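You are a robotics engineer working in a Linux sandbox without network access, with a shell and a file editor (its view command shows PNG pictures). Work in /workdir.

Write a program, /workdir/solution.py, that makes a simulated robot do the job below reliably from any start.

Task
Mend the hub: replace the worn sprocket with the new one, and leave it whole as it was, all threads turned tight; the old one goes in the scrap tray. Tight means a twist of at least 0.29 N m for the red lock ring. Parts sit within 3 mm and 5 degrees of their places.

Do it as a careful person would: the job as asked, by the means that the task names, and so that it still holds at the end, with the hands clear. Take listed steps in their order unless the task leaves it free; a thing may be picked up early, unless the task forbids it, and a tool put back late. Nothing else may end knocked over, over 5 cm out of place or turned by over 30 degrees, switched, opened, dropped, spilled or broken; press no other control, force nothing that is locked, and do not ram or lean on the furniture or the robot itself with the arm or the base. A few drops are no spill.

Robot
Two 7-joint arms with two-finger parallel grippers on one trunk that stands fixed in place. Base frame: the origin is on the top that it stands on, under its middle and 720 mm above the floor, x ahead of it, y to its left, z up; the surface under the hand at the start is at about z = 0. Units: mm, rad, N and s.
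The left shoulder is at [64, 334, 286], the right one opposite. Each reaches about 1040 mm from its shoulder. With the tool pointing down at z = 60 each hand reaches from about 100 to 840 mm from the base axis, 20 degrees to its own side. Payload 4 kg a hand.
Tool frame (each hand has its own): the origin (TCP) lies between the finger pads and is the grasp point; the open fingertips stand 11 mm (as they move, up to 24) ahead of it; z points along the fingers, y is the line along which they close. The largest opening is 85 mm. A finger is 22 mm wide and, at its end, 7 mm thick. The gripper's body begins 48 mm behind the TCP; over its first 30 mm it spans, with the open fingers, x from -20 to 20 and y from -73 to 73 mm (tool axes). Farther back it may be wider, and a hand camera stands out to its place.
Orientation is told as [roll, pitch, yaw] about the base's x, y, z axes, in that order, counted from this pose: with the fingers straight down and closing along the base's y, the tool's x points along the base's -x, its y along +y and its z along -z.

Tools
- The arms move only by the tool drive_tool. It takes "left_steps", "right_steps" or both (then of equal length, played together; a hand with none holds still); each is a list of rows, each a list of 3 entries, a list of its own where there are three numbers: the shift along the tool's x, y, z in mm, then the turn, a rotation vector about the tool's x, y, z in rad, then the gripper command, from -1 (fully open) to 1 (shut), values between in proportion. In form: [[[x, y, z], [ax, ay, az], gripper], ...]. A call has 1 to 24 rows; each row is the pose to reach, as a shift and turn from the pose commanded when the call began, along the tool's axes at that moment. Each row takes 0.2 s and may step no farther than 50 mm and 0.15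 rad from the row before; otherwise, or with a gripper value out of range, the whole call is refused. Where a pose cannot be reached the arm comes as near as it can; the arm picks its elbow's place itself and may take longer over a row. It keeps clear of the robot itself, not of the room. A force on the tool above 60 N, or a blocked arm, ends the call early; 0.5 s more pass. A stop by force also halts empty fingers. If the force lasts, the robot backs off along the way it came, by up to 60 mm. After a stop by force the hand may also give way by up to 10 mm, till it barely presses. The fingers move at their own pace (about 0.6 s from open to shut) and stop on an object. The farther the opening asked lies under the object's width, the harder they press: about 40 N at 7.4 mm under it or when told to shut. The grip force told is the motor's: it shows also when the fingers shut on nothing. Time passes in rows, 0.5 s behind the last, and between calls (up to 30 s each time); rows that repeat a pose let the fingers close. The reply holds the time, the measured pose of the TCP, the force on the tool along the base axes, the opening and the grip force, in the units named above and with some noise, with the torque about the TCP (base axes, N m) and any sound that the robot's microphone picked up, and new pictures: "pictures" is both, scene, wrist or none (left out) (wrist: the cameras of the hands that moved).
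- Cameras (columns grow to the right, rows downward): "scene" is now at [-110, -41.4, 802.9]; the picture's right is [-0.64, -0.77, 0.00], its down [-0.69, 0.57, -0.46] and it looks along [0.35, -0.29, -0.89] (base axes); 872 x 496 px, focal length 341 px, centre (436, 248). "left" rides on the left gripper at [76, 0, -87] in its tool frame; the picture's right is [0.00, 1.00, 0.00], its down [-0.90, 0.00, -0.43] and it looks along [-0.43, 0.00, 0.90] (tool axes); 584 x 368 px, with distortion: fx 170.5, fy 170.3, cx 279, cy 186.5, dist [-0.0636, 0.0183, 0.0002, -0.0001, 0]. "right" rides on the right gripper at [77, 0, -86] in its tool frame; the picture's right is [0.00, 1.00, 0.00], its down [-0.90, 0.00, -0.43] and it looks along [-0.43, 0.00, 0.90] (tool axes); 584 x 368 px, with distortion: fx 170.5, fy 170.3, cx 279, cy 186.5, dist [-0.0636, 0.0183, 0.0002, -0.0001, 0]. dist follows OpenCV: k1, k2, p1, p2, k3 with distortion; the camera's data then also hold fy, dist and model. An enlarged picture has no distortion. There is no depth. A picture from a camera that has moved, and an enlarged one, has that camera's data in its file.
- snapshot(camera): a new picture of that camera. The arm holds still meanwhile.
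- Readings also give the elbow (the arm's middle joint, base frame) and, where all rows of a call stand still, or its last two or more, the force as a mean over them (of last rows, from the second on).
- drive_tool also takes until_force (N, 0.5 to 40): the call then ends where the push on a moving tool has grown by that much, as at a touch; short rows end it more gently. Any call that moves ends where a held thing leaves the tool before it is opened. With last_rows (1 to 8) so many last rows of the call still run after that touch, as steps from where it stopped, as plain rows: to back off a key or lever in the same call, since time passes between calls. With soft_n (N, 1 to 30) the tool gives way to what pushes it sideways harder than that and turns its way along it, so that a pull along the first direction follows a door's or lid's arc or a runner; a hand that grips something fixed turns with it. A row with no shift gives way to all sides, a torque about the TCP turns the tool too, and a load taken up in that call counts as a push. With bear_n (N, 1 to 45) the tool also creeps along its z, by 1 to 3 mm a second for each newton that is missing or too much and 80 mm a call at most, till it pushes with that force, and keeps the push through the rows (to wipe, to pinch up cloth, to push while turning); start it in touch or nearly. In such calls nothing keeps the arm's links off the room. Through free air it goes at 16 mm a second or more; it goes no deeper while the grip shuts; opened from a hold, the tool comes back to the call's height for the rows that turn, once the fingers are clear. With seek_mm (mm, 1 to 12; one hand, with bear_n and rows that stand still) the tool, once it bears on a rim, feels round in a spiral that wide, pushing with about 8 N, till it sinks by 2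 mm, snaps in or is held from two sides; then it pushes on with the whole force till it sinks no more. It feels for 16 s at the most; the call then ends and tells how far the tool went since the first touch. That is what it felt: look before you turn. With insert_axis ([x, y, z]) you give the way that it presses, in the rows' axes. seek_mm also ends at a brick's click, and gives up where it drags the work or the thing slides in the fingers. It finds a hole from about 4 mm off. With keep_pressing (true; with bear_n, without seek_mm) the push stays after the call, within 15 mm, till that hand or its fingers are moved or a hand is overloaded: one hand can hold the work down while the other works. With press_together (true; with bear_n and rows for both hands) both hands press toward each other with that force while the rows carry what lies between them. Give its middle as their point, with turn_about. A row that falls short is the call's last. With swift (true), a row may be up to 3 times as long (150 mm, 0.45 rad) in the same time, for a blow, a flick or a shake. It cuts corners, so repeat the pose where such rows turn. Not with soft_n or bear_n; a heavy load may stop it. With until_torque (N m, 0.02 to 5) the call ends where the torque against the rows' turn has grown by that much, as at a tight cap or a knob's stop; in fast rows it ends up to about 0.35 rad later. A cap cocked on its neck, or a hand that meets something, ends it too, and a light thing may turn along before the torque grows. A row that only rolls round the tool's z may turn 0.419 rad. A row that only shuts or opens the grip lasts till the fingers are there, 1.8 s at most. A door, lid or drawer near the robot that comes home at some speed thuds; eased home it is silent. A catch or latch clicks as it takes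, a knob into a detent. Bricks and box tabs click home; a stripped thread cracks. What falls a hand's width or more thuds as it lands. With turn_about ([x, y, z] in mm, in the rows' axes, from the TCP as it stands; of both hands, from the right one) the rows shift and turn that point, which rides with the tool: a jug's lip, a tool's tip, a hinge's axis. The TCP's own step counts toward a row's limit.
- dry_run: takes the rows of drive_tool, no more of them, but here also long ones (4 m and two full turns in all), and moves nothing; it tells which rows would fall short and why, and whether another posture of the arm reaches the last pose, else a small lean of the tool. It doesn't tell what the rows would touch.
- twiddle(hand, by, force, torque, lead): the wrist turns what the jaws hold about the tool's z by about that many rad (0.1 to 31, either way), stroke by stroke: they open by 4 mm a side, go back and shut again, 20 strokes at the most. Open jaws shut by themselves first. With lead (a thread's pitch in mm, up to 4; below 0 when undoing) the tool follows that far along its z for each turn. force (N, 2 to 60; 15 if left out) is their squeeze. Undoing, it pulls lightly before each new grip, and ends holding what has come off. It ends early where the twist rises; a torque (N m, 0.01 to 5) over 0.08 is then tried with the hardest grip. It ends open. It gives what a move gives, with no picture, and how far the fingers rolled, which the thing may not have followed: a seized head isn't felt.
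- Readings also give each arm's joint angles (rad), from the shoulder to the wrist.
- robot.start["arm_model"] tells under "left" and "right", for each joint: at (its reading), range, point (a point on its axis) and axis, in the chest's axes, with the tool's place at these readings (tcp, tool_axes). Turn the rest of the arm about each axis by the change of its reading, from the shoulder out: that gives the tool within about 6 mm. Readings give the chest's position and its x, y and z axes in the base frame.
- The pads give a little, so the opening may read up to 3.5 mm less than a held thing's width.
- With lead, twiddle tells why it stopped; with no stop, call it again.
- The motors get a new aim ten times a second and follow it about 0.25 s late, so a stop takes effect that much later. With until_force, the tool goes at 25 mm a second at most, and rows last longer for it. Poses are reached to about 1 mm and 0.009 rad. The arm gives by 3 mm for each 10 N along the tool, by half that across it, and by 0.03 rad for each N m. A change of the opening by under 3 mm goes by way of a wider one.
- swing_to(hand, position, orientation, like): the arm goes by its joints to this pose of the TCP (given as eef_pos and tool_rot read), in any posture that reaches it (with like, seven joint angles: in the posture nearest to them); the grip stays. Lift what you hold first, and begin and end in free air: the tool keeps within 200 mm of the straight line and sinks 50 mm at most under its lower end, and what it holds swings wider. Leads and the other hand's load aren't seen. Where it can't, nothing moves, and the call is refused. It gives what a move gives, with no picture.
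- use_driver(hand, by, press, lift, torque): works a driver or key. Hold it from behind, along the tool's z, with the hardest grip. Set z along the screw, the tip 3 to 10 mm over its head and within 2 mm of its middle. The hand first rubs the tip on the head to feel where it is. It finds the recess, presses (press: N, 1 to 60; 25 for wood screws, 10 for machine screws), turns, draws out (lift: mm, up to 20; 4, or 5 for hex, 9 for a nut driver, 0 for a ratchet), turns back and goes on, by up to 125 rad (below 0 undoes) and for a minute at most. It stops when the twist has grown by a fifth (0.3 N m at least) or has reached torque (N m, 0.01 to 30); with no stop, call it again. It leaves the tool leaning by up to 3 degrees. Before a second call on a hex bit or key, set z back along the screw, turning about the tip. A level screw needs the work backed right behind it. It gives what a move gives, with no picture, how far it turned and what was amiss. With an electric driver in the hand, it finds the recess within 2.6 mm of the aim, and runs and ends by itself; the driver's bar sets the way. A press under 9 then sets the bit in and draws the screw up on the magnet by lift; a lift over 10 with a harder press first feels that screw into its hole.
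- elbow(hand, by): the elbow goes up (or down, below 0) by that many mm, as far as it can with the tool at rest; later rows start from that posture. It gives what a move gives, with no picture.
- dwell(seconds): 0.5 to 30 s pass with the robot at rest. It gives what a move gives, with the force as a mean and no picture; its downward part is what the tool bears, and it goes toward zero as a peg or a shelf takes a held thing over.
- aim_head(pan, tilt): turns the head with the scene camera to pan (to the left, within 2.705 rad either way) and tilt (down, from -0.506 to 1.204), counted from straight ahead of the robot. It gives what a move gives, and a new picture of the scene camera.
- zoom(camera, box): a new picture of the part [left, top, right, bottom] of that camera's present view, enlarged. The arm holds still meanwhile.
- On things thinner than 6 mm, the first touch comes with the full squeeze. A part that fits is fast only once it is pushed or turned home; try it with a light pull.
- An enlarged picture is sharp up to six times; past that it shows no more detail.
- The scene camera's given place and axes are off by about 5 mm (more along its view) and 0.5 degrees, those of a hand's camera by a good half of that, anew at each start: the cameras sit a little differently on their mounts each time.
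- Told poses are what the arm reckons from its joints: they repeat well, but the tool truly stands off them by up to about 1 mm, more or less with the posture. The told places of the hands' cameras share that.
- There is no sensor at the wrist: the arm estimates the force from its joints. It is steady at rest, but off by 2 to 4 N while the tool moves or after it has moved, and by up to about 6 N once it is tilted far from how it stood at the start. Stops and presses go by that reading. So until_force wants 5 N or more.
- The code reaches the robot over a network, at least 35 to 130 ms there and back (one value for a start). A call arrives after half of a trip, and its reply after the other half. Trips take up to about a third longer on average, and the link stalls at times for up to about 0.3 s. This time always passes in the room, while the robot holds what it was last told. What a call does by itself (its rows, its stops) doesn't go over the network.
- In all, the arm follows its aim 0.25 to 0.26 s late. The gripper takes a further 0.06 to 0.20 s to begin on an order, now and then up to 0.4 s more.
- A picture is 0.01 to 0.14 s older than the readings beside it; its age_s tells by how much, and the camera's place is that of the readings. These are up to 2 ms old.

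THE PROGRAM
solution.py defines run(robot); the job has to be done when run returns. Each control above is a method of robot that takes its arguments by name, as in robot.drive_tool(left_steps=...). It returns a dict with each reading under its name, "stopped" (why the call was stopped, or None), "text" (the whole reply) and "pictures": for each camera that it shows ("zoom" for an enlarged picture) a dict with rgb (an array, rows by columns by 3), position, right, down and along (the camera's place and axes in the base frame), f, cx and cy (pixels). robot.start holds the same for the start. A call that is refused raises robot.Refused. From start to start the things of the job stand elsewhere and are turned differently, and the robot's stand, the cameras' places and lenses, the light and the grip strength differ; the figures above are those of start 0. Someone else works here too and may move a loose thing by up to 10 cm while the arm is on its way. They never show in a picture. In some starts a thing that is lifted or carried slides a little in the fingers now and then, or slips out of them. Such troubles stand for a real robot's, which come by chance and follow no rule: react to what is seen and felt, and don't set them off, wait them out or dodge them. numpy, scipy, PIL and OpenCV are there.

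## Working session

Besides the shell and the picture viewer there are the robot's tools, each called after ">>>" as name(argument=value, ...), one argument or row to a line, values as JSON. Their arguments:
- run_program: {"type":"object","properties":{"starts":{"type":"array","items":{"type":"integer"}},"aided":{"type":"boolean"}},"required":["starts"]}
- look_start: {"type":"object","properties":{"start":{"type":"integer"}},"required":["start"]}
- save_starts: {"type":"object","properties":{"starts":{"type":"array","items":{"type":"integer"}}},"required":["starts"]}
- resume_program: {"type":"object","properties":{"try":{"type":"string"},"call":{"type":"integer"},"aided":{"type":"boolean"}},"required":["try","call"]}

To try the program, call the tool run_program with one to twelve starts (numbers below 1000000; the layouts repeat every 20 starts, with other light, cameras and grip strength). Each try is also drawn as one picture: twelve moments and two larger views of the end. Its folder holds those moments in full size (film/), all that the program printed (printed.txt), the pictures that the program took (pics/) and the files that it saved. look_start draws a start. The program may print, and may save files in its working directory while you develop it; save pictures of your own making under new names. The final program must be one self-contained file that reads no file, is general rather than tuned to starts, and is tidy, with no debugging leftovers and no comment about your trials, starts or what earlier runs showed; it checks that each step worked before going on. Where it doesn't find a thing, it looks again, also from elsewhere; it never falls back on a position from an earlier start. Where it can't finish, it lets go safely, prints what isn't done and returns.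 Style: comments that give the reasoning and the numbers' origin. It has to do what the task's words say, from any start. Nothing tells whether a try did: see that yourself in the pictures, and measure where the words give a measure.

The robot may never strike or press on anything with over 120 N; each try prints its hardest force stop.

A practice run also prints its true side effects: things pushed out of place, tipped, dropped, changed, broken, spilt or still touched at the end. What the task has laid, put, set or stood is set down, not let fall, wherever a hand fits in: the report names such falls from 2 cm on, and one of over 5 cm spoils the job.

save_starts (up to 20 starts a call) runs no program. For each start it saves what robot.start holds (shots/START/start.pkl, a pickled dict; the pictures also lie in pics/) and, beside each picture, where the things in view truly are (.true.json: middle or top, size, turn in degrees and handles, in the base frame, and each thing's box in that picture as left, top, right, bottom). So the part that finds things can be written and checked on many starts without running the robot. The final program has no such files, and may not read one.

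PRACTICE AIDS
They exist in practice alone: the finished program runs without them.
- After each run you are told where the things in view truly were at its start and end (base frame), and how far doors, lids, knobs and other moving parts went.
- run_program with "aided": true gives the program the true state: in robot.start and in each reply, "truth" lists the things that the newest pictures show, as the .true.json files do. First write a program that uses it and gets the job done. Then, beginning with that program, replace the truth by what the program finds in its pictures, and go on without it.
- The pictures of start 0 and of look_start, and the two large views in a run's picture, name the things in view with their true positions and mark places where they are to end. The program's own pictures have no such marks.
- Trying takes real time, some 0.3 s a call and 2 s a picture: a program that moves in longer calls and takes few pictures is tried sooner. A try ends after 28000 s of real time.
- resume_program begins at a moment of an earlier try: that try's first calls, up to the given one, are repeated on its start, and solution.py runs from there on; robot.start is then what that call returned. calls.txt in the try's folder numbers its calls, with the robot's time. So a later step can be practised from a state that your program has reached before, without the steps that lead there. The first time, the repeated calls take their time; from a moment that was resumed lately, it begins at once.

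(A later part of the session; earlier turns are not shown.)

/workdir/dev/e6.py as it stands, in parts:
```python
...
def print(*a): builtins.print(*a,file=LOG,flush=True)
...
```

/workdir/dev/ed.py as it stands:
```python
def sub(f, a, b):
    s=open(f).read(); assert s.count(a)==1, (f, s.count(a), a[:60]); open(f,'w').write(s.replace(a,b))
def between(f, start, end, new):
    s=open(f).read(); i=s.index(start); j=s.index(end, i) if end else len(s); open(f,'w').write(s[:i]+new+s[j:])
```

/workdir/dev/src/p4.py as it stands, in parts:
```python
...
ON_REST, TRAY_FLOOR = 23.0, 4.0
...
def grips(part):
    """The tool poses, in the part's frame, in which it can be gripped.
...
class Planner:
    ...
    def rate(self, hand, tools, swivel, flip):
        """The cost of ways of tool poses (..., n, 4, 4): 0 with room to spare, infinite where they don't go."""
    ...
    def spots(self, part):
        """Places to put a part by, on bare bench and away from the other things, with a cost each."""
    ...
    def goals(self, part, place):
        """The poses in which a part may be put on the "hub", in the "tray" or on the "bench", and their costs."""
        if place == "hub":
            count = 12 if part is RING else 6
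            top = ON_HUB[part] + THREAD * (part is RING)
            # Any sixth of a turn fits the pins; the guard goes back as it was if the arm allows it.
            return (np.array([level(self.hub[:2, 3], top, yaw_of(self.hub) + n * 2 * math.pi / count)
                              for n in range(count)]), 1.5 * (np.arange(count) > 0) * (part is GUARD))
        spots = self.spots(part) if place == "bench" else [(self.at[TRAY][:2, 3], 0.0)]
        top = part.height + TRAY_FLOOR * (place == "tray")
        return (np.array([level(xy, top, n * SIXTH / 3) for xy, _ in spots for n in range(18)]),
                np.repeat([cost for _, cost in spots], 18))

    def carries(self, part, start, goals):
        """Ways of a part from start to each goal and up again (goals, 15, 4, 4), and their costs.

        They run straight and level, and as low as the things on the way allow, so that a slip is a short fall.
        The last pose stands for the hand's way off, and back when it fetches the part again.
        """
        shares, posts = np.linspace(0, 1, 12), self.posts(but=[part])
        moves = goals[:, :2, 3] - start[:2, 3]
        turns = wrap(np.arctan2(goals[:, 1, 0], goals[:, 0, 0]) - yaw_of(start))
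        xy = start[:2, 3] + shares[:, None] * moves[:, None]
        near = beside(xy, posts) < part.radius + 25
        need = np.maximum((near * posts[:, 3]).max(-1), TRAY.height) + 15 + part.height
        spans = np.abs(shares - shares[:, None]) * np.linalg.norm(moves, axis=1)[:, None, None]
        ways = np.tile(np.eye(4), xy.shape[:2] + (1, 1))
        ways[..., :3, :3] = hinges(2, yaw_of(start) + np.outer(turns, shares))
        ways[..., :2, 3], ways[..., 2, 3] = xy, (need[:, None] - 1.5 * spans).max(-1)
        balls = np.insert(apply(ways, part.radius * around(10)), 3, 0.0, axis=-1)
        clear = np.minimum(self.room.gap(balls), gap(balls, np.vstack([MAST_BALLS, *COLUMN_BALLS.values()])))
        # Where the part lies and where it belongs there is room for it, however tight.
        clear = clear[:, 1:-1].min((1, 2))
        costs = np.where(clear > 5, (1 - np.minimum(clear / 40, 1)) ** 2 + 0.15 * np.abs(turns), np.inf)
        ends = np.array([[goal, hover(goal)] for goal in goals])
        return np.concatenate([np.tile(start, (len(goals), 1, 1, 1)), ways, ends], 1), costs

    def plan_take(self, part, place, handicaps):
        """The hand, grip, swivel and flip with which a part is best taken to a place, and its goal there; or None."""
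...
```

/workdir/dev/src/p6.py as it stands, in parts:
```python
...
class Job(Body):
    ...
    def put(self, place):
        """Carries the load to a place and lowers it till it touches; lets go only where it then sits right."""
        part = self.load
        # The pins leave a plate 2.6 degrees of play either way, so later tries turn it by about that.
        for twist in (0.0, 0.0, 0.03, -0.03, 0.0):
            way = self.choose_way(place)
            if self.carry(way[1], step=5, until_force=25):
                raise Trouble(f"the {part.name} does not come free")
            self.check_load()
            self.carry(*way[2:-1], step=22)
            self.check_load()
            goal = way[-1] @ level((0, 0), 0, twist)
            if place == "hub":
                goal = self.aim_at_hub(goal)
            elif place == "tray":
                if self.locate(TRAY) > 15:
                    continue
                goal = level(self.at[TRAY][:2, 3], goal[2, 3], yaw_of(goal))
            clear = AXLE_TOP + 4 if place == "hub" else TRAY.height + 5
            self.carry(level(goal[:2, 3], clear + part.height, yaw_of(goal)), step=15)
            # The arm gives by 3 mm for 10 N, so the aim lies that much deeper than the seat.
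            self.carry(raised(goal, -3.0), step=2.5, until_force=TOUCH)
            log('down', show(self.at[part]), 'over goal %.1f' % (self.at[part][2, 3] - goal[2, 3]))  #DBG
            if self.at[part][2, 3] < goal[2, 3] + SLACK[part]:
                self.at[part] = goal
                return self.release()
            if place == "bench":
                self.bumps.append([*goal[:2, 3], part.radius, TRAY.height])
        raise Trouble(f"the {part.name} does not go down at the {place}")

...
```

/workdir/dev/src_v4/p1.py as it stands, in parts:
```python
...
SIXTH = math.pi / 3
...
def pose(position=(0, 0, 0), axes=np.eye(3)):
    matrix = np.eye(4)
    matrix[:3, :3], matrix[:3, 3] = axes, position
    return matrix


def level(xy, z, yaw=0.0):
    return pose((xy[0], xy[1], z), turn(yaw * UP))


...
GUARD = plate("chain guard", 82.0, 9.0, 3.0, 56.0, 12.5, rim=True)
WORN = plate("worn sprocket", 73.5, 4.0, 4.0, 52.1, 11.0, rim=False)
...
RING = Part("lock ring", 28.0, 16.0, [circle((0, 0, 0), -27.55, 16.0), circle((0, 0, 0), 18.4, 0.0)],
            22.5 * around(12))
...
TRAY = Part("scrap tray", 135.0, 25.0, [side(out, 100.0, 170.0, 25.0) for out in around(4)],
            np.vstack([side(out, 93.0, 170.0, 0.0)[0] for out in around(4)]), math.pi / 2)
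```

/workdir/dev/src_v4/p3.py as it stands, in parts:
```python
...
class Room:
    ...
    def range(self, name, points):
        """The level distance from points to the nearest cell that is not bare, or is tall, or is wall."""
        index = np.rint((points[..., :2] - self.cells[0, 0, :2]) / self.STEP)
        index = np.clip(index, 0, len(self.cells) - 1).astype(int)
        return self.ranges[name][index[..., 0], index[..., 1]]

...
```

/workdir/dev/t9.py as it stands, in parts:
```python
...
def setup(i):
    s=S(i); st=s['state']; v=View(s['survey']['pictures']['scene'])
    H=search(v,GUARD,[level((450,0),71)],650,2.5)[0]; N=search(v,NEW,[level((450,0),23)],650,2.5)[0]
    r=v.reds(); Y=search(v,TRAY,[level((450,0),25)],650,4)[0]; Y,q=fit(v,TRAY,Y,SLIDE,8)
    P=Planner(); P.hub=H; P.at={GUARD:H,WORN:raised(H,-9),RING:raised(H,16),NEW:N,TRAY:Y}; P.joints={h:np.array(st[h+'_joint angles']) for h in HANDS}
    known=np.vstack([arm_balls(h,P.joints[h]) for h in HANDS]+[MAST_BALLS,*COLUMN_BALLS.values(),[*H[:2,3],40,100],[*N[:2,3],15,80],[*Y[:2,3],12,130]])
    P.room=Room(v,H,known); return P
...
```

```bash
cd /workdir/dev; cat > t26.py <<'EOF'
from t9 import *
P=setup(22); P.turner='left'; hc={'left':0,'right':.7}; P.kept=np.eye(4)
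P.at[RING]=level((480,260),16); P.at[GUARD]=level((420,80),9)
P.at[WORN]=level((600,303),4,.35)
g,gc=P.goals(WORN,'tray'); w,wc=P.carries(WORN,P.at[WORN],g); print(wc.round(1)); print(P.plan_take(WORN,'tray',hc) is not None)
for n,h in enumerate(grips(WORN)):
    print(n,[round(float(P.rate('left',w@h,sw,1).min()),1) for sw in P.SWIVELS])
for c,k in P.spots(WORN):
    P.at[WORN]=level(c,4,.35); w,wc=P.carries(WORN,P.at[WORN],g); print(c[:2],round(k,1),round(wc.min(),1),P.plan_take(WORN,'tray',hc) is not None)
EOF
python3 t26.py; grep "^way bench" ../runs/032_start302/log.txt
```

```text
[inf inf inf inf inf inf inf inf inf inf inf inf inf inf inf inf inf inf]
False
0 [0.9, inf, 0.5, 0.5, 0.5]
1 [1.1, 1.4, 0.8, inf, 0.6]
2 [inf, inf, inf, inf, inf]
3 [2.5, 2.4, 2.1, inf, 2.1]
4 [1.3, 1.1, 1.8, 1.8, 0.8]
5 [0.9, 0.4, inf, 1.0, 0.5]
[   0. -160.] 2.9 inf False
[300. 280.] 1.2 0.0 True
[240. 300.] 1.6 0.0 True
[340. 320.] 1.2 0.0 True
[ 460. -560.] 1.3 0.0 True
[280. 340.] 1.4 0.0 True
[ 420. -600.] 1.3 0.0 True
[320. 380.] 1.4 0.0 True
[ 500. -600.] 1.5 0.0 True
[620. 200.] 1.6 inf False
[380. 380.] 1.4 0.0 True
[ 20. 180.] 3.6 inf False
[ 460. -640.] 1.4 0.0 True
[640. 260.] 1.5 inf False
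[ 560. -620.] 1.8 0.0 True
[340. 440.] 1.5 0.0 True
[420. 420.] 1.5 0.0 True
[ 520. -660.] 1.5 0.0 True
[600. 140.] 2.7 inf False
[ 460. -500.] 2.3 0.0 True
[620. 320.] 1.5 inf False
[340. 240.] 1.5 0.0 True
[ 480. -700.] 1.5 0.0 True
[ 360. -600.] 1.5 0.0 True
[480. 420.] 1.6 0.0 True
[540. 400.] 1.6 0.1 True
[ 620. -640.] 2.0 0.1 True
[600. 380.] 1.6 0.9 False
[ 580. -680.] 1.6 0.0 True
[-20. 220.] 4.0 inf False
[ -20. -480.] 2.5 inf False
[   0. -660.] 1.7 0.0 True
[580. 440.] 1.7 0.3 True
[ 540. -720.] 1.7 0.0 True
[ 660. -680.] 2.0 0.1 True
[280. 420.] 1.9 0.0 True
[640. 420.] 1.8 inf False
[180. 280.] 3.1 0.0 True
[   0. -720.] 1.8 0.0 True
[ -20. -540.] 2.0 0.6 True
[ 620. -720.] 1.8 0.0 True
[   0. -600.] 1.9 0.1 True
[520. 460.] 2.0 0.0 True
[ 400. -660.] 2.0 0.0 True
[240. 380.] 2.5 0.0 True
[660. 360.] 2.1 inf False
[680. 220.] 2.5 inf False
[680. 460.] 2.2 inf False
way bench [462.2 241.   16. ] yaw 0.0 tilt [0. 0.] 1.2007942952083819
way bench [402.2  61.    9. ] yaw 80.0 tilt [0. 0.] 0.9553453027317791
way bench [602.2 301.    4. ] yaw 20.0 tilt [0. 0.] 1.6537718309020357
way bench [302.2 261.    4. ] yaw 40.0 tilt [0. 0.] 1.2002889745354333
```

```bash
cd /workdir/dev; cat > /tmp/e.py <<'EOF'
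from ed import *
between('src/p4.py', '        spots = self.spots(part) if place', '    def carries(', '''        if place == "tray":
            spots, costs = [self.at[TRAY][:3, 3]], [0.0]
        else:
            # A part that is put by has to go on to its place later, so the way there counts too.
            spots, costs = zip(*self.spots(part))
            home = level((self.at[TRAY] if part is WORN else self.hub)[:2, 3], 0)
            costs += np.minimum(self.carries(part, home, np.array([pose(spot) for spot in spots]))[1], 3)
        top = part.height + TRAY_FLOOR * (place == "tray")
        return np.array([level(spot, top, n * SIXTH / 3) for spot in spots for n in range(18)]), np.repeat(costs, 18)

''')
sub('src/p4.py', 'costs += np.minimum(self.carries(part, home, np.array([pose(spot) for spot in spots]))[1], 3)', 'costs = np.minimum(self.carries(part, home, np.array([pose(spot) for spot in spots]))[1], 3) + costs')
EOF
PYTHONPATH=. python3 /tmp/e.py && ./build.sh && (for a in "20 21 22 23 24 25 26 27 28 29" "30 31 32 33 34 35 36 37 38 39"; do OMP_NUM_THREADS=1 python3 t14.py $a > "/tmp/o_${a:0:2}.txt" 2>&1 & done; wait; cat /tmp/o_20.txt /tmp/o_30.txt | cut -c1-250)
```

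```text
 1415  9999 76270 ../solution.py
20 [255. -90.] l 0.00 | lo L 0.0+ r011 j0.42 c122,138 @251(420,100)k0.0 T5 | ch L -0.5+ r011 j0.46 c79,176 @336(320,240)k0.0 T3 | wo R -0.5+ r011 j0.39 c55,149 | ne R 0.0+ r011 j0.38 c79,84 | ch R 0.0+ r011 j0.40 c79,70 | lo R -0.5+ r011 j0.29 c122,7
21 [605. 148.] l 0.00 | lo L 0.0+ r011 j0.73 c134,262 @213(620,360)k0.1 T2 | ch L 0.0+ r011 j0.37 c79,245 @257(460,360)k0.0 T2 | wo L 0.0+ r012 j0.36 c55,83 | ne L 0.0+ r012 j0.42 c83,272 | ch L 0.0+ r011 j0.37 c79,245 | lo L 0.0+ r011 j0.73 c134,262
22 [ 215. -142.] l 0.00 | lo L 0.0+ r011 j0.42 c93,94 @481(480,260)k0.0 T4 | ch L 0.0+ r013 j0.57 c55,148 @302(420,80)k0.1 T3 | wo L 0.0+ r013 j0.38 c46,92 | ne L -0.5+ r012 j0.32 c58,126 | ch L 0.0+ r013 j0.57 c55,148 | lo L 0.0+ r013 j0.42 c93,94
23 [220.  52.] r 0.00 | lo R 0.0+ r011 j0.29 c111,79 @467(440,-360)k0.1 T9 | ch L -0.5+ r011 j0.38 c79,152 @342(320,380)k0.0 T6 | wo L -0.5+ r011 j0.42 c55,36 | ne L 0.0+ r111 j0.37 c47,156 | ch L -0.5+ r011 j0.40 c79,152 | lo R 0.0+ r011 j0.29 c100,
24 [265.   8.] l 0.00 | lo L 0.0+ r011 j0.16 c47,128 @529(400,520)k0.1 T8 | ch R 0.0+ r011 j0.31 c61,83 @491(540,-400)k0.0 T3 | wo L 0.0+ r011 j0.45 c50,75 | ne R -0.5+ r012 j0.32 c83,89 | ch R 0.0+ r014 j0.31 c61,83 | lo L 0.5+ r012 j0.16 c57,128
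25 [300. 358.] l 0.74 | lo L 0.0+ r011 j0.08 c68,118 @422(480,740)k0.0 T8 | ch L -0.5+ r011 j0.45 c69,170 @426(620,640)k0.0 T2 | wo R -1.0+ r013 j0.26 c55,33 | ne L -0.5+ r011 j0.42 c75,168 | ch L -0.5+ r013 j0.42 c69,169 | lo L 0.0+ r011 j0.09 c76,1
26 [600. 145.] l 0.00 | lo L 0.0+ r011 j0.59 c134,262 @238(560,380)k0.0 T2 | ch L 0.0+ r011 j0.42 c79,274 @297(840,320)k0.0 T2 | wo L 0.0+ r012 j0.36 c55,84 | ne L -0.5+ r011 j0.42 c83,235 | ch L 0.0+ r012 j0.42 c79,271 | lo L 0.0+ r011 j0.59 c134,26
27 [498.  90.] l 0.00 | lo L 0.0+ r011 j0.52 c109,228 @215(600,280)k0.0 T2 | ch L 0.0+ r011 j0.32 c79,247 @213(400,280)k0.0 T2 | wo L -0.5+ r011 j0.64 c47,177 | ne L 0.0+ r011 j0.75 c83,271 | ch L 0.0+ r011 j0.32 c79,248 | lo L 0.0+ r011 j0.52 c109,2
28 [ 252. -102.] l 0.00 | lo L 0.0+ r011 j0.34 c134,139 @211(360,80)k0.1 T5 | ch L 0.0+ r011 j0.48 c55,175 @360(500,160)k0.0 T3 | wo L -0.5+ r013 j0.46 c49,80 | ne L -0.5+ r011 j0.41 c83,116 | ch L 0.0+ r013 j0.48 c55,175 | lo L 0.0+ r011 j0.34 c134,
29 [550.  85.] l 0.00 | lo L 0.0+ r011 j0.45 c123,207 @251(640,320)k0.0 T2 | ch L 0.0+ r011 j0.39 c79,273 @223(440,280)k0.0 T2 | wo L -0.5+ r011 j0.63 c48,163 | ne L 0.0+ r011 j0.68 c83,273 | ch L 0.0+ r011 j0.39 c79,273 | lo L 0.0+ r011 j0.45 c123,2
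30 [555. 138.] l 0.00 | lo L 0.0+ r011 j0.41 c104,244 @212(620,340)k0.0 T2 | ch L 0.0+ r011 j0.37 c79,279 @223(460,340)k0.0 T2 | wo L 0.0+ r012 j0.29 c53,52 | ne L 0.0+ r111 j0.35 c83,269 | ch L 0.0+ r011 j0.37 c79,278 | lo L 0.0+ r011 j0.41 c104,244
31 [590.  95.] l 0.00 | lo L 0.0+ r011 j0.45 c105,255 @242(500,320)k0.0 | ch L 0.0+ r011 j0.36 c79,268 @279(800,280)k0.0 T2 | wo L 0.0+ r012 j0.46 c55,57 | ne L 0.0+ r111 j0.61 c83,116 | ch L 0.0+ r011 j0.47 c79,115 | lo L 0.0+ r011 j0.45 c105,255
32 [ 220. -155.] l 0.00 | lo L 0.0+ r011 j0.33 c77,121 @246(340,60)k0.2 T5 | ch L 0.0+ r011 j0.35 c58,157 @407(420,200)k0.0 T2 | wo L 0.5+ r013 j0.33 c41,50 | ne L -0.5+ r012 j0.35 c55,107 | ch L 0.0+ r013 j0.35 c58,157 | lo L 0.0+ r011 j0.33 c77,121
33 [562. 148.] l 0.00 | lo L 0.0+ r011 j0.68 c125,256 @235(600,380)k0.0 T2 | ch L 0.0+ r011 j0.38 c79,272 @293(800,320)k0.0 T2 | wo R 0.0+ r012 j0.52 c55,101 | ne L 0.5+ r012 j0.48 c83,201 | ch L 0.0+ r011 j0.38 c79,270 | lo L 0.0+ r011 j0.68 c125,25
34 [262. -95.] l 0.00 | lo L 0.0+ r011 j0.41 c66,146 @438(520,260)k0.1 T5 | ch L -0.5+ r013 j0.51 c76,183 @426(360,320)k0.0 T3 | wo L 0.5+ r011 j0.25 c40,83 | ne L 0.0+ r012 j0.39 c74,181 | ch L -0.5+ r011 j0.55 c76,183 | lo L 0.0+ r013 j0.41 c66,148
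35 [255. -92.] l 0.00 | lo L 0.0+ r011 j0.38 c55,139 @435(480,280)k0.0 T5 | ch L -0.5+ r014 j0.40 c48,176 @503(360,400)k0.0 T5 | wo R -0.5+ r011 j0.38 c54,148 | ne R 0.0+ r111 j0.38 c50,123 | ch L -0.5+ r011 j0.44 c48,176 | lo L 0.0+ r014 j0.38 c55,1
36 [612.  95.] l 0.00 | lo L 0.0+ r011 j0.45 c107,257 @243(520,320)k0.0 T2 | ch L 0.0+ r011 j0.49 c76,151 @293(840,280)k0.0 T2 | wo L 0.0+ r011 j0.51 c55,75 | ne L -0.5+ r111 j0.49 c83,224 | ch L 0.0+ r011 j0.61 c76,141 | lo L 0.0+ r011 j0.45 c107,25
37 [605. 150.] l 0.12 | lo L 0.0+ r011 j0.73 c60,263 @210(620,360)k0.1 T2 | ch L 0.0+ r011 j0.37 c79,245 @255(460,360)k0.0 T2 | wo L 0.0+ r011 j0.27 c55,229 | ne L 0.0+ r011 j0.36 c83,281 | ch L 0.0+ r011 j0.37 c79,245 | lo L 0.0+ r011 j0.73 c60,262
38 [210. -50.] l 0.00 | lo L 0.0+ r011 j0.39 c61,91 @498(520,340)k0.0 T4 | ch L -0.5+ r014 j0.54 c73,132 @308(360,220)k0.1 T3 | wo L 0.5+ r011 j0.30 c33,59 | ne L -0.5+ r012 j0.40 c71,55 | ch L -0.5+ r011 j0.54 c73,132 | lo L 0.0+ r014 j0.39 c66,80
39 [252. -98.] l 0.00 | lo L 0.0+ r011 j0.46 c83,138 @418(500,240)k0.0 T5 | ch L -0.5+ r013 j0.47 c70,174 @474(380,360)k0.0 T3 | wo R -0.5+ r011 j0.29 c50,128 | ne R -0.5+ r014 j0.34 c62,113 | ch L -0.5+ r011 j0.51 c70,174 | lo L 0.0+ r013 j0.46 c83,
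```

```bash
cd /workdir/dev && cat build.sh && ./build.sh final && python3 lint.py; wc -l /workdir/solution.py; ls /workdir/runs | tail -5
```

```text
#!/bin/bash
cd /workdir/dev
if [ "$1" = final ]; then cat src/p[1-9].py | grep -v '#DBG' > ../solution.py; else cat src/p[1-9].py dbg.py "$@" > ../solution.py; fi
python3 -m py_compile ../solution.py && wc ../solution.py; rm -rf ../__pycache__
 1371  9632 73089 ../solution.py
unused ['_', 'run']
undefined ['refusal', 'trouble']
self attrs undefined []
long []
1371 /workdir/solution.py
032_start299
032_start302
032_start303
032_start304
032_start305
```

```bash
cd /workdir; sed -n 1,480p solution.py
```

```text
"""Mend the hub: ring off, guard off, worn sprocket to the tray, new sprocket on, guard on, ring tight.

The head camera finds the parts and the free room; the hand cameras measure each part just before it is
gripped, while it is held and after it is let go. Units are mm, rad, N and N m. A pose is a 4 x 4 matrix
in the base frame, and the bench top is z = 0.
"""
import contextlib
import copy
import itertools
import math

import cv2
import numpy as np
from scipy import ndimage
from scipy.spatial.transform import Rotation


class Trouble(Exception):
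    """A step did not work, for the reason given."""


class Lost(Trouble):
    """A part is not where it was last seen."""

    def __init__(self, part):
        super().__init__(f"the {part.name} is not in sight")
        self.part = part


# ---------------------------------------------------------------------------------------------- geometry

UP = np.array([0.0, 0.0, 1.0])
SIXTH = math.pi / 3


def turn(vector):
    return Rotation.from_rotvec(vector).as_matrix()


def pose(position=(0, 0, 0), axes=np.eye(3)):
    matrix = np.eye(4)
    matrix[:3, :3], matrix[:3, 3] = axes, position
    return matrix


def level(xy, z, yaw=0.0):
    return pose((xy[0], xy[1], z), turn(yaw * UP))


def nudge(move):
    """The pose that shifts by the first three numbers and turns by the rotation vector of the last three."""
    return pose(move[:3], turn(move[3:]))


def six(matrix):
    """The six numbers of which nudge makes this pose."""
    return np.r_[matrix[:3, 3], Rotation.from_matrix(matrix[:3, :3]).as_rotvec()]


def raised(matrix, by):
    return pose(by * UP) @ matrix


def apply(matrix, points):
    """Points moved by a pose, or a list of points moved by each of many poses."""
    shift = matrix[:3, 3] if matrix.ndim == 2 else matrix[..., None, :3, 3]
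    return points @ np.swapaxes(matrix[..., :3, :3], -1, -2) + shift


def inverse(matrix):
    return np.linalg.inv(matrix)


def yaw_of(matrix):
    return math.atan2(matrix[1, 0], matrix[0, 0])


def tilt_of(matrix):
    return math.acos(min(1.0, abs(matrix[2, 2])))


def wrap(angle, period=2 * math.pi):
    return (angle + period / 2) % period - period / 2


def apart(a, b):
    """The distance between two poses, seen from above."""
    return float(np.linalg.norm(a[:2, 3] - b[:2, 3]))


def around(count, start=0.0):
    """Horizontal unit vectors, evenly spread."""
    angles = start + np.arange(count) * 2 * math.pi / count
    return np.column_stack([np.cos(angles), np.sin(angles), np.zeros(count)])


# ------------------------------------------------------------------------------------------------- parts

def circle(middle, radius, wall):
    """The edge of a hole (radius above 0) or a rim (below 0): points, normals, wall height, curvature."""
    out = around(max(12, int(min(abs(radius), 40) * 3.5)))
    return np.asarray(middle) + abs(radius) * out, -np.sign(radius) * out, wall, max(1 / radius, 0.0)


def side(out, distance, length, wall):
    """A straight outer edge, told like a circle."""
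    points = distance * out + np.outer(np.linspace(-length / 2, length / 2, 40), np.cross(UP, out))
    return points, np.tile(out, (len(points), 1)), wall, 0.0


class Part:
    """A flat part as the cameras see it. Its origin is the middle of its top; normals point off the material."""

    def __init__(self, name, radius, height, edges, face, period=0.0):
        self.name, self.radius, self.height = name, radius, height
        self.face = face        # points on the top, for its colour
        self.period = period    # the turn after which it looks the same; 0 for a round part
        self.points, self.normals = (np.vstack([edge[i] for edge in edges]) for i in (0, 1))
        self.walls, self.bends = (np.concatenate([np.full(len(edge[0]), edge[i]) for edge in edges])
                                  for i in (2, 3))

    def outline(self, eye):
        """The points and normals of the edges that show from eye (part frame).

        A wall that faces away shows its upper edge. One that faces the eye shows its lower edge, unless the
        near side of a narrow hole hides that, and its upper edge too where the two lie 2.5 mm apart.
        """
        ray = eye - self.points
        slant = ray[:, :2] * (self.walls / (ray[:, 2] + self.walls))[:, None]
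        facing = (slant * self.normals[:, :2]).sum(1)
        lower = (facing > 0) & ((slant ** 2).sum(1) * self.bends < 1.6 * facing)
        upper = (facing <= 0) | (facing > 2.5)
        return (np.vstack([self.points[upper], (self.points - np.outer(self.walls, UP))[lower]]),
                np.vstack([self.normals[upper], self.normals[lower]]))


def plate(name, radius, height, sheet, hole_circle, hole, rim):
    """Six big holes (the first on the x axis), six pin holes between them, and the bore."""
    edges = [circle((0, 0, 0), 20.35, height)] + ([circle((0, 0, 0), -radius, sheet)] if rim else [])
    edges += [circle(hole_circle * out, hole, sheet) for out in around(6)]
    edges += [circle(31.0 * out, 4.4, height) for out in around(6, SIXTH / 2)]
    face = np.vstack([28 * around(6), 45 * around(6, SIXTH / 2), 60 * around(6, SIXTH / 2)])
    part = Part(name, radius, height, edges, face, SIXTH)
    part.hole_circle, part.hole = hole_circle, hole
    return part


# Sizes as measured on the parts. A sprocket's teeth make no circle, so only its holes are fitted.
GUARD = plate("chain guard", 82.0, 9.0, 3.0, 56.0, 12.5, rim=True)
WORN = plate("worn sprocket", 73.5, 4.0, 4.0, 52.1, 11.0, rim=False)
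NEW = plate("new sprocket", 73.5, 4.0, 4.0, 52.1, 11.0, rim=False)
RING = Part("lock ring", 28.0, 16.0, [circle((0, 0, 0), -27.55, 16.0), circle((0, 0, 0), 18.4, 0.0)],
            22.5 * around(12))
AXLE = Part("axle", 18.0, 10.0, [circle((0, 0, 0), -18.0, 10.0)], 8 * around(6))
TRAY = Part("scrap tray", 135.0, 25.0, [side(out, 100.0, 170.0, 25.0) for out in around(4)],
            np.vstack([side(out, 93.0, 170.0, 0.0)[0] for out in around(4)]), math.pi / 2)


# ------------------------------------------------------------------------------------------------ vision

class View:
    """A picture with its camera; mount corrects the camera's told pose, in the camera's own axes."""

    def __init__(self, picture, mount=np.eye(4)):
        axes = np.column_stack([picture[key] for key in ("right", "down", "along")])
        self.told = pose(picture["position"], Rotation.from_matrix(axes).as_matrix())
        self.pose = self.told @ mount
        self.focal = np.array([picture["f"], picture.get("fy") or picture["f"]])
        self.centre = np.array([picture["cx"], picture["cy"]])
        self.radial = picture["dist"][:2] if picture.get("dist") is not None else (0.0, 0.0)
        self.size = np.array(picture["rgb"].shape[1::-1])
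        self.rgb = cv2.GaussianBlur(np.asarray(picture["rgb"], np.float32), (0, 0), 0.7)

    def pixels(self, local):
        """Pixel places of points given in the camera's axes; what lies behind it falls outside."""
        flat = local[..., :2] / np.maximum(local[..., 2:], 1.0)
        r2 = np.minimum((flat ** 2).sum(-1, keepdims=True), 4.0)
        spots = flat * (1 + r2 * (self.radial[0] + r2 * self.radial[1])) * self.focal + self.centre
        return np.where(local[..., 2:] > 1.0, spots, -1.0)

    def project(self, points):
        return self.pixels(apply(inverse(self.pose), points))

    def inside(self, spots):
        return ((spots > 2) & (spots < self.size - 2)).all(-1)

    def sample(self, image, spots):
        spots = np.clip(spots, -2, 2000).astype(np.float32) - 0.5
        return cv2.remap(image, spots, None, cv2.INTER_LINEAR, borderMode=cv2.BORDER_REPLICATE)

    def reds(self):
        """The same view with red things white and all else black (gold reaches 0.2 here, red starts at 0.35)."""
        redness = (self.rgb[..., :1] - self.rgb[..., 1:2]) / (self.rgb.sum(-1, keepdims=True) + 10)
        other = copy.copy(self)
        other.rgb = cv2.GaussianBlur(np.repeat(np.clip((redness - 0.22) * 10, 0, 1) * 200, 3, -1), (0, 0), 1.0)
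        return other


def grid(half, step):
    """Points of a square about the origin; the first index runs along x, the second along y."""
    ticks = np.arange(-half, half + step / 2, step)
    x, y = np.meshgrid(ticks, ticks, indexing="ij")
    return np.stack([x, y, np.zeros_like(x)], -1)


def search(view, part, planes, half, step, count=1):
    """The likeliest poses of a part whose top lies in the xy plane of one of some poses, within half of its origin.

    The picture is laid flat on each plane, and the directions of its edges are matched with the part's.
    Angles are doubled, so it does not matter which side of an edge is the brighter.
    """
    view = view.reds() if part in (RING, TRAY) and step >= 2 else view
    reach = int(part.radius / step) + 2
    points = grid(half + reach * step, step)
    yaws = np.arange(0, part.period, math.radians(5)) if part.period else [0.0]
    kernels = np.zeros((len(yaws), 2 * reach + 1, 2 * reach + 1), complex)
    for kernel, yaw in zip(kernels, yaws):
        cells = np.rint(part.points @ turn(yaw * UP).T / step).astype(int)[:, :2] + reach
        np.add.at(kernel, tuple(cells.T), ((part.normals @ [1, 1j, 0]) * np.exp(1j * yaw)) ** 2)
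    peaks = []
    for plane in planes:
        spots = view.project(apply(plane, points))
        # In logarithms an edge is as strong in shadow as in light; the offset keeps dark grain down.
        flat = cv2.GaussianBlur(np.log(view.sample(view.rgb, spots) + 25), (0, 0), 0.7)
        gx, gy = np.gradient(flat, axis=(0, 1))
        field = ((gx + 1j * gy) ** 2).sum(-1) / ((gx ** 2 + gy ** 2).sum(-1) + 0.03 ** 2) * view.inside(spots)
        scores = np.array([sum(cv2.filter2D(np.float32(take(field)), -1, np.float32(take(kernel)))
                               for take in (np.real, np.imag)) for kernel in kernels])[:, reach:-reach, reach:-reach]
        best = scores.max(0)
        cells = np.argwhere(best == ndimage.maximum_filter(best, reach))
        for i, j in cells[np.argsort(-best[tuple(cells.T)], kind="stable")[:count]]:
            peaks.append((best[i, j], plane @ level(points[i + reach, j + reach], 0, yaws[scores[:, i, j].argmax()])))
    return [at for _, at in sorted(peaks, key=lambda peak: -peak[0])[:count]]


def find_edges(view, part, at, reach):
    """Looks across the expected outline, reach px either way, for the strongest edge.

    Gives the outline's points (part frame), the edges' pixels, the normals there, and a weight each.
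    """
    points, normals = part.outline(apply(inverse(at), view.pose[:3, 3]))
    spots = view.project(apply(at, points))
    along = view.project(apply(at, points + 0.5 * np.cross(UP, normals))) - spots
    across = along[:, ::-1] * [1, -1] / np.maximum(np.linalg.norm(along, axis=1, keepdims=True), 1e-9)
    offsets = np.arange(-reach - 1, reach + 1.25, 0.5)
    profile = view.sample(view.rgb, spots[:, None] + offsets[:, None] * across[:, None])
    change = profile[:, 2:] - profile[:, :-2]
    slope = np.linalg.norm(change, axis=-1)
    strength = np.linalg.norm(change / (profile[:, 1:-1] + 25), axis=-1)[:, 1:-1]
    crest = (slope[:, 1:-1] >= slope[:, 2:]) & (slope[:, 1:-1] > slope[:, :-2])
    merit = crest * np.minimum(strength, 0.3) * np.exp(-(offsets[2:-2] / reach) ** 2)
    rows, k = np.arange(len(points)), merit.argmax(1)
    before, peak, after = (slope[rows, k + i] for i in range(3))
    offset = offsets[k + 2] + 0.25 * np.clip((before - after) / (before - 2 * peak + after - 1e-6), -1, 1)
    # A change of 3 % a pixel is the grain of the picture; from 8 % on it is a plain edge.
    weight = np.clip(((crest * strength)[rows, k] - 0.03) / 0.05, 0, 1) * view.inside(spots)
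    return points, spots + offset[:, None] * across, across, weight


def misfit(view, camera, at, edges):
    points, spots, across, weight = edges
    return ((view.pixels(apply(inverse(camera) @ at, points)) - spots) * across).sum(1) * weight


def solve(errors, doubts, scale):
    """Gauss-Newton from zero. Errors well over scale count for little; doubts say how far each unknown may be off."""
    doubts = np.asarray(doubts, float)
    x = np.zeros(len(doubts))
    base = errors(x)
    slopes = np.column_stack([(errors(step) - base) * 100 for step in np.diag(doubts / 100)])
    for _ in range(12):
        weights = 1 / (1 + ((base + slopes @ x) / scale) ** 2) ** 2
        x = np.linalg.solve(slopes.T * weights @ slopes + np.eye(len(x)), -slopes.T * weights @ base)
    return x * doubts


ALL, SLIDE, SHIFT = (0, 1, 2, 3, 4, 5), (0, 1, 5), (0, 1, 2)
SEEN = 0.33     # of a part's outline; fingers hide some of a true one, and chance gives a false one about 0.2


def fit(view, part, at, free=ALL, doubt=4.0):
    """Refines a pose that is right within doubt mm; free lists the freedoms (of x, y, z and turns about them).

    Gives the pose and the share of the outline that lies on an edge of the picture.
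    """
    view = view.reds() if part is TRAY else view
    axes = np.eye(6)[[i for i in free if i != 5 or part.period]]
    px_per_mm = view.focal[0] / np.linalg.norm(at[:3, 3] - view.pose[:3, 3])
    for reach in np.ceil(np.geomspace(max(doubt * px_per_mm, 2), 1.99, 7)):
        edges = find_edges(view, part, at, reach)
        at = at @ nudge(solve(lambda x: misfit(view, view.pose, at @ nudge(x @ axes), edges),
                              axes @ [5, 5, 5, 0.1, 0.1, 0.1], reach / 2) @ axes)
    edges = find_edges(view, part, at, 3.0)
    on_edge = np.abs(misfit(view, view.pose, at, edges)) < 1.0 * edges[3]
    return at, float((edges[3] * on_edge).mean())


def aligned(at, like, part):
    """Of the poses that look the same as at, the one that is turned most like the given one."""
    offset = yaw_of(inverse(at) @ like)
    return at @ level((0, 0), 0, offset - wrap(offset, part.period) if part.period else offset)


def has_colour(view, part, at):
    """Tells the parts apart where their shapes do not: (R - B) / (R + B) is 0.7 on gold and 0.2 on brown."""
    red, green, blue = view.sample(view.rgb, view.project(apply(at, part.face))[None])[0].T + 1
    if part in (RING, TRAY):    # the hand and its load may hide more than half of these
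        return np.mean(red - green > 0.2 * (red + green + blue)) > 0.3
    return (np.median((red - blue) / (red + blue)) > 0.45) == (part is NEW)


def recognise(view, part, guesses):
    """The best of the fits from some guesses, or None if the picture does not show the part there."""
    fits = [fit(view, part, guess, SLIDE if part is TRAY else ALL) for guess in guesses]
    if part is RING:    # a circle looks much the same at two tilts, so it is also fitted from lying level
        levels = [fit(view, part, level(at[:2, 3], at[2, 3], yaw_of(at)), SHIFT)[0] for at, _ in fits]
        fits += [fit(view, part, at, ALL, 1.0) for at in levels]
    at, share = max(((at, share * has_colour(view, part, at)) for at, share in fits), key=lambda found: found[1])
    # Guard and worn sprocket are both dark, and each one's holes fit the other's fairly well.
    rival = {GUARD: WORN, WORN: GUARD}.get(part)
    if share < (0.25 if part is TRAY else SEEN) or rival and fit(view, rival, at, ALL, 8.0)[1] > share:
        return None
    return at


def fit_mount(views, part, fits, at):
    """The camera's true pose on its mount and a level part's place, from views at several rolls of the hand.

    An error of the mount turns with the hand and the part does not, which tells the two apart;
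    the part's known height gives the error along the view.
    """
    edges = [find_edges(view, part, aligned(found, at, part), 2.0) for view, found in zip(views, fits)]
    mount, slide = np.eye(4), np.eye(6)[list(SLIDE)]

    def errors(x):
        return np.concatenate([misfit(view, view.told @ mount @ nudge(x[:6]), at @ nudge(x[6:] @ slide), seen)
                               for view, seen in zip(views, edges)])

    for scale in (30.0, 3.0, 1.0):
        x = solve(errors, [3, 3, 3, 0.003, 0.003, 0.001, 20, 20, 0.1], scale)
        mount, at = mount @ nudge(x[:6]), at @ nudge(x[6:] @ slide)
    return mount, at


# -------------------------------------------------------------------------------------------- arms and room

# The arm of robot.start["arm_model"] in closed form: its joints turn about z and y by turns.
HANDS = ("left", "right")
SHOULDER = {"left": np.array([60.0, 330.0, 286.0]), "right": np.array([60.0, -330.0, 286.0])}
SIGNS = {"left": np.array([-1, 1, 1, 1, 1, 1, 1]), "right": np.array([1, 1, -1, 1, -1, 1, -1])}
UPPER_ARM, FOREARM, WRIST_TO_TCP = 420.8, 314.3, 309.5
LIMITS = np.array([3.05, 2.2, 3.05, 2.53, 3.05, 2.04, 3.05])

# Balls (x, y, z, radius) that cover the hand from the knuckles back, with its two cameras, in the tool frame.
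HAND_BALLS = np.array([[0, 50, -55, 23], [0, -50, -55, 23], [0, 0, -85, 38], [0, 0, -125, 42], [0, 0, -170, 47],
                       [0, 0, -215, 47], [0, 0, -260, 50], [76, 0, -95, 25], [50, 25, -155, 30],
                       [50, -25, -155, 30]], float)
# Balls that cover the mast of the head, with its foot, and the column under each shoulder.
MAST_BALLS = np.vstack([np.linspace([0, 0, 90, 38], [-130, 0, 730, 38], 14), [0, 0, 40, 72], [45, 0, 85, 40]])
COLUMN_BALLS = {hand: np.linspace([x, y, 30, 55], [x, y, z, 55], 5) for hand, (x, y, z) in SHOULDER.items()}


def hinges(first, *angles):
    """The product of turns about z and y by turns, the first about axis number first."""
    axes = np.eye(3)
    for n, angle in enumerate(angles):
        vectors = np.multiply.outer(angle, np.eye(3)[first if n % 2 == 0 else 3 - first])
        axes = axes @ turn(vectors.reshape(-1, 3)).reshape(np.shape(angle) + (3, 3))
    return axes


def forward(hand, joints):
    """Elbow, wrist, TCP and tool axes for joint angles (..., 7)."""
    a = np.moveaxis(joints * SIGNS[hand], -1, 0)
    upper = hinges(2, a[0], a[1])
    fore = upper @ hinges(2, a[2], a[3])
    tool = fore @ hinges(2, a[4], a[5], a[6] + math.pi)
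    elbow = SHOULDER[hand] + UPPER_ARM * upper[..., 2]
    wrist = elbow + FOREARM * fore[..., 2]
    return elbow, wrist, wrist + WRIST_TO_TCP * tool[..., 2], tool


def backward(hand, tools, swivel, flip):
    """Joint angles along ways of tool poses (..., n, 4, 4), with the third joint at swivel.

    flip is the sign of the sixth joint. The angles run on without jumps, so they may leave their range.
    """
    x, y, z = np.moveaxis(tools[..., :3, 3] - WRIST_TO_TCP * tools[..., :3, 2] - SHOULDER[hand], -1, 0)
    a3 = np.full_like(x, swivel * SIGNS[hand][2])
    a4 = np.arccos(np.clip((x * x + y * y + z * z - UPPER_ARM ** 2 - FOREARM ** 2) / (2 * UPPER_ARM * FOREARM), -1, 1))
    aside = FOREARM * np.sin(a4) * np.sin(a3)
    out = np.sqrt(np.maximum(x * x + y * y - aside ** 2, 0))
    a1 = np.arctan2(y, x) - np.arctan2(aside, out)
    a2 = np.arctan2(out, z) - np.arctan2(FOREARM * np.sin(a4) * np.cos(a3), UPPER_ARM + FOREARM * np.cos(a4))
    a4 = np.where(out > 0, a4, math.pi)     # nearer to the shoulder's axis than this swivel can reach
    m = np.swapaxes(hinges(2, a1, a2, a3, a4), -1, -2) @ tools[..., :3, :3] @ turn(math.pi * UP)
    a5 = np.arctan2(flip * m[..., 1, 2], flip * m[..., 0, 2])
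    a6 = flip * np.arccos(np.clip(m[..., 2, 2], -1, 1))
    a7 = np.arctan2(flip * m[..., 2, 1], -flip * m[..., 2, 0])
    return np.unwrap(wrap(np.stack([a1, a2, a3, a4, a5, a6, a7], -1) * SIGNS[hand]), axis=-2)


def joint_room(joints):
    """How far ways (..., n, 7) keep from the joints' ends, a stretched elbow and a straight wrist."""
    ends = (LIMITS - np.abs(joints)).min(-1)
    return np.minimum(ends, np.minimum(joints[..., 3] - 0.3, np.abs(joints[..., 5]) - 0.1)).min(-1)


def lifted(hand, joints, height):
    """The posture after the TCP has risen straight up to a height, or as far toward it as the joints allow."""
    tool = pose(*forward(hand, joints)[2:])
    if tool[2, 3] >= height:
        return joints
    tools = np.array([raised(tool, by) for by in np.linspace(0, height - tool[2, 3], 12)])
    postures = backward(hand, tools, joints[2], math.copysign(1, joints[5]))
    spare = joint_room(postures[:, None])
    return postures[spare >= min(spare[0], 0)][-1]


def arm_balls(hand, joints):
    """Balls (..., 20, 4) that cover hand, forearm and upper arm."""
    elbow, wrist, tcp, axes = (value[..., None, :] if value.shape == np.shape(joints)[:-1] + (3,) else value
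                               for value in forward(hand, joints))
    shares = np.linspace(0, 0.8, 5)[:, None]
    middles = np.concatenate([tcp + HAND_BALLS[:, :3] @ np.swapaxes(axes, -1, -2), wrist + shares * (elbow - wrist),
                              elbow + shares * (SHOULDER[hand] - elbow)], -2)
    radii = np.broadcast_to(np.r_[HAND_BALLS[:, 3], [52.0] * 10], middles.shape[:-1])
    return np.concatenate([middles, radii[..., None]], -1)


def gap(balls, others):
    """The least gap between each of balls (..., 4) and any of others (n, 4)."""
    middles = balls[..., :3]
    squares = (middles ** 2).sum(-1)[..., None] + (others[:, :3] ** 2).sum(-1) - 2 * middles @ others[:, :3].T
    return (np.sqrt(np.maximum(squares, 0)) - others[:, 3]).min(-1) - balls[..., 3]


def blobs(mask, least):
    """The connected patches of a mask that have at least so many cells, thin lines and specks left out."""
    labels, count = ndimage.label(ndimage.binary_opening(mask, np.ones((3, 3))))
    return [labels == n for n in range(1, count + 1) if (labels == n).sum() >= least]


def hull(masks, shape):
    """The convex hull of the given patches together."""
    filled = np.zeros(shape, np.uint8)
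    if masks:
        cv2.fillConvexPoly(filled, cv2.convexHull(np.argwhere(np.any(masks, 0))[:, ::-1].astype(np.int32)), 1)
    return filled > 0


class Room:
    """A map from one picture of the head: where the bench is bare, and where something tall or a wall stands.

    known are balls around the robot and the parts; what they hide is neither bare nor an obstacle.
    """
    STEP, HALF, MIDDLE = 10.0, 900.0, np.array([300.0, 0.0, 0.0])
    TALL = 270.0    # all else on the bench counts as high as the leaflet

    def __init__(self, view, hub, known):
        self.cells = grid(self.HALF, self.STEP) + self.MIDDLE
        spots = view.project(self.cells)
        logs = np.log(cv2.GaussianBlur(view.rgb, (0, 0), 1.2) + 8)
        layers = np.dstack([logs[..., 0] - logs[..., 2], logs[..., 1], np.hypot(*np.gradient(logs.mean(-1)))])
        warmth, light, rough = np.moveaxis(view.sample(layers, spots), -1, 0)
        rays = self.cells - view.pose[:3, 3]
        rays /= np.linalg.norm(rays, axis=-1, keepdims=True)
        sights = known[:, :3] - view.pose[:3, 3]
        hidden = ((sights ** 2).sum(1) - (rays @ sights.T) ** 2 < (known[:, 3] + 18) ** 2).any(-1)
        plain = view.inside(spots) & (rough < 0.03)
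        near = np.linalg.norm(self.cells[..., :2] - hub[:2, 3], axis=-1) < 350
        # The bench is the coolest plain surface near the hub; floor, paper and arms are 0.13 or more warmer.
        sample = plain & near & ~hidden
        if sample.sum() < 100:
            raise Trouble("the head does not see the bench")
        tint = np.percentile(warmth[sample], 30)
        like = plain & (np.abs(warmth - tint) < 0.07)
        like &= light > np.median(light[sample & like]) - 0.5
        patches = [patch for patch in blobs(like, 40) if (patch & near).any()]
        bare, bench = np.any([np.zeros_like(like), *patches], 0), hull(patches, like.shape)
```

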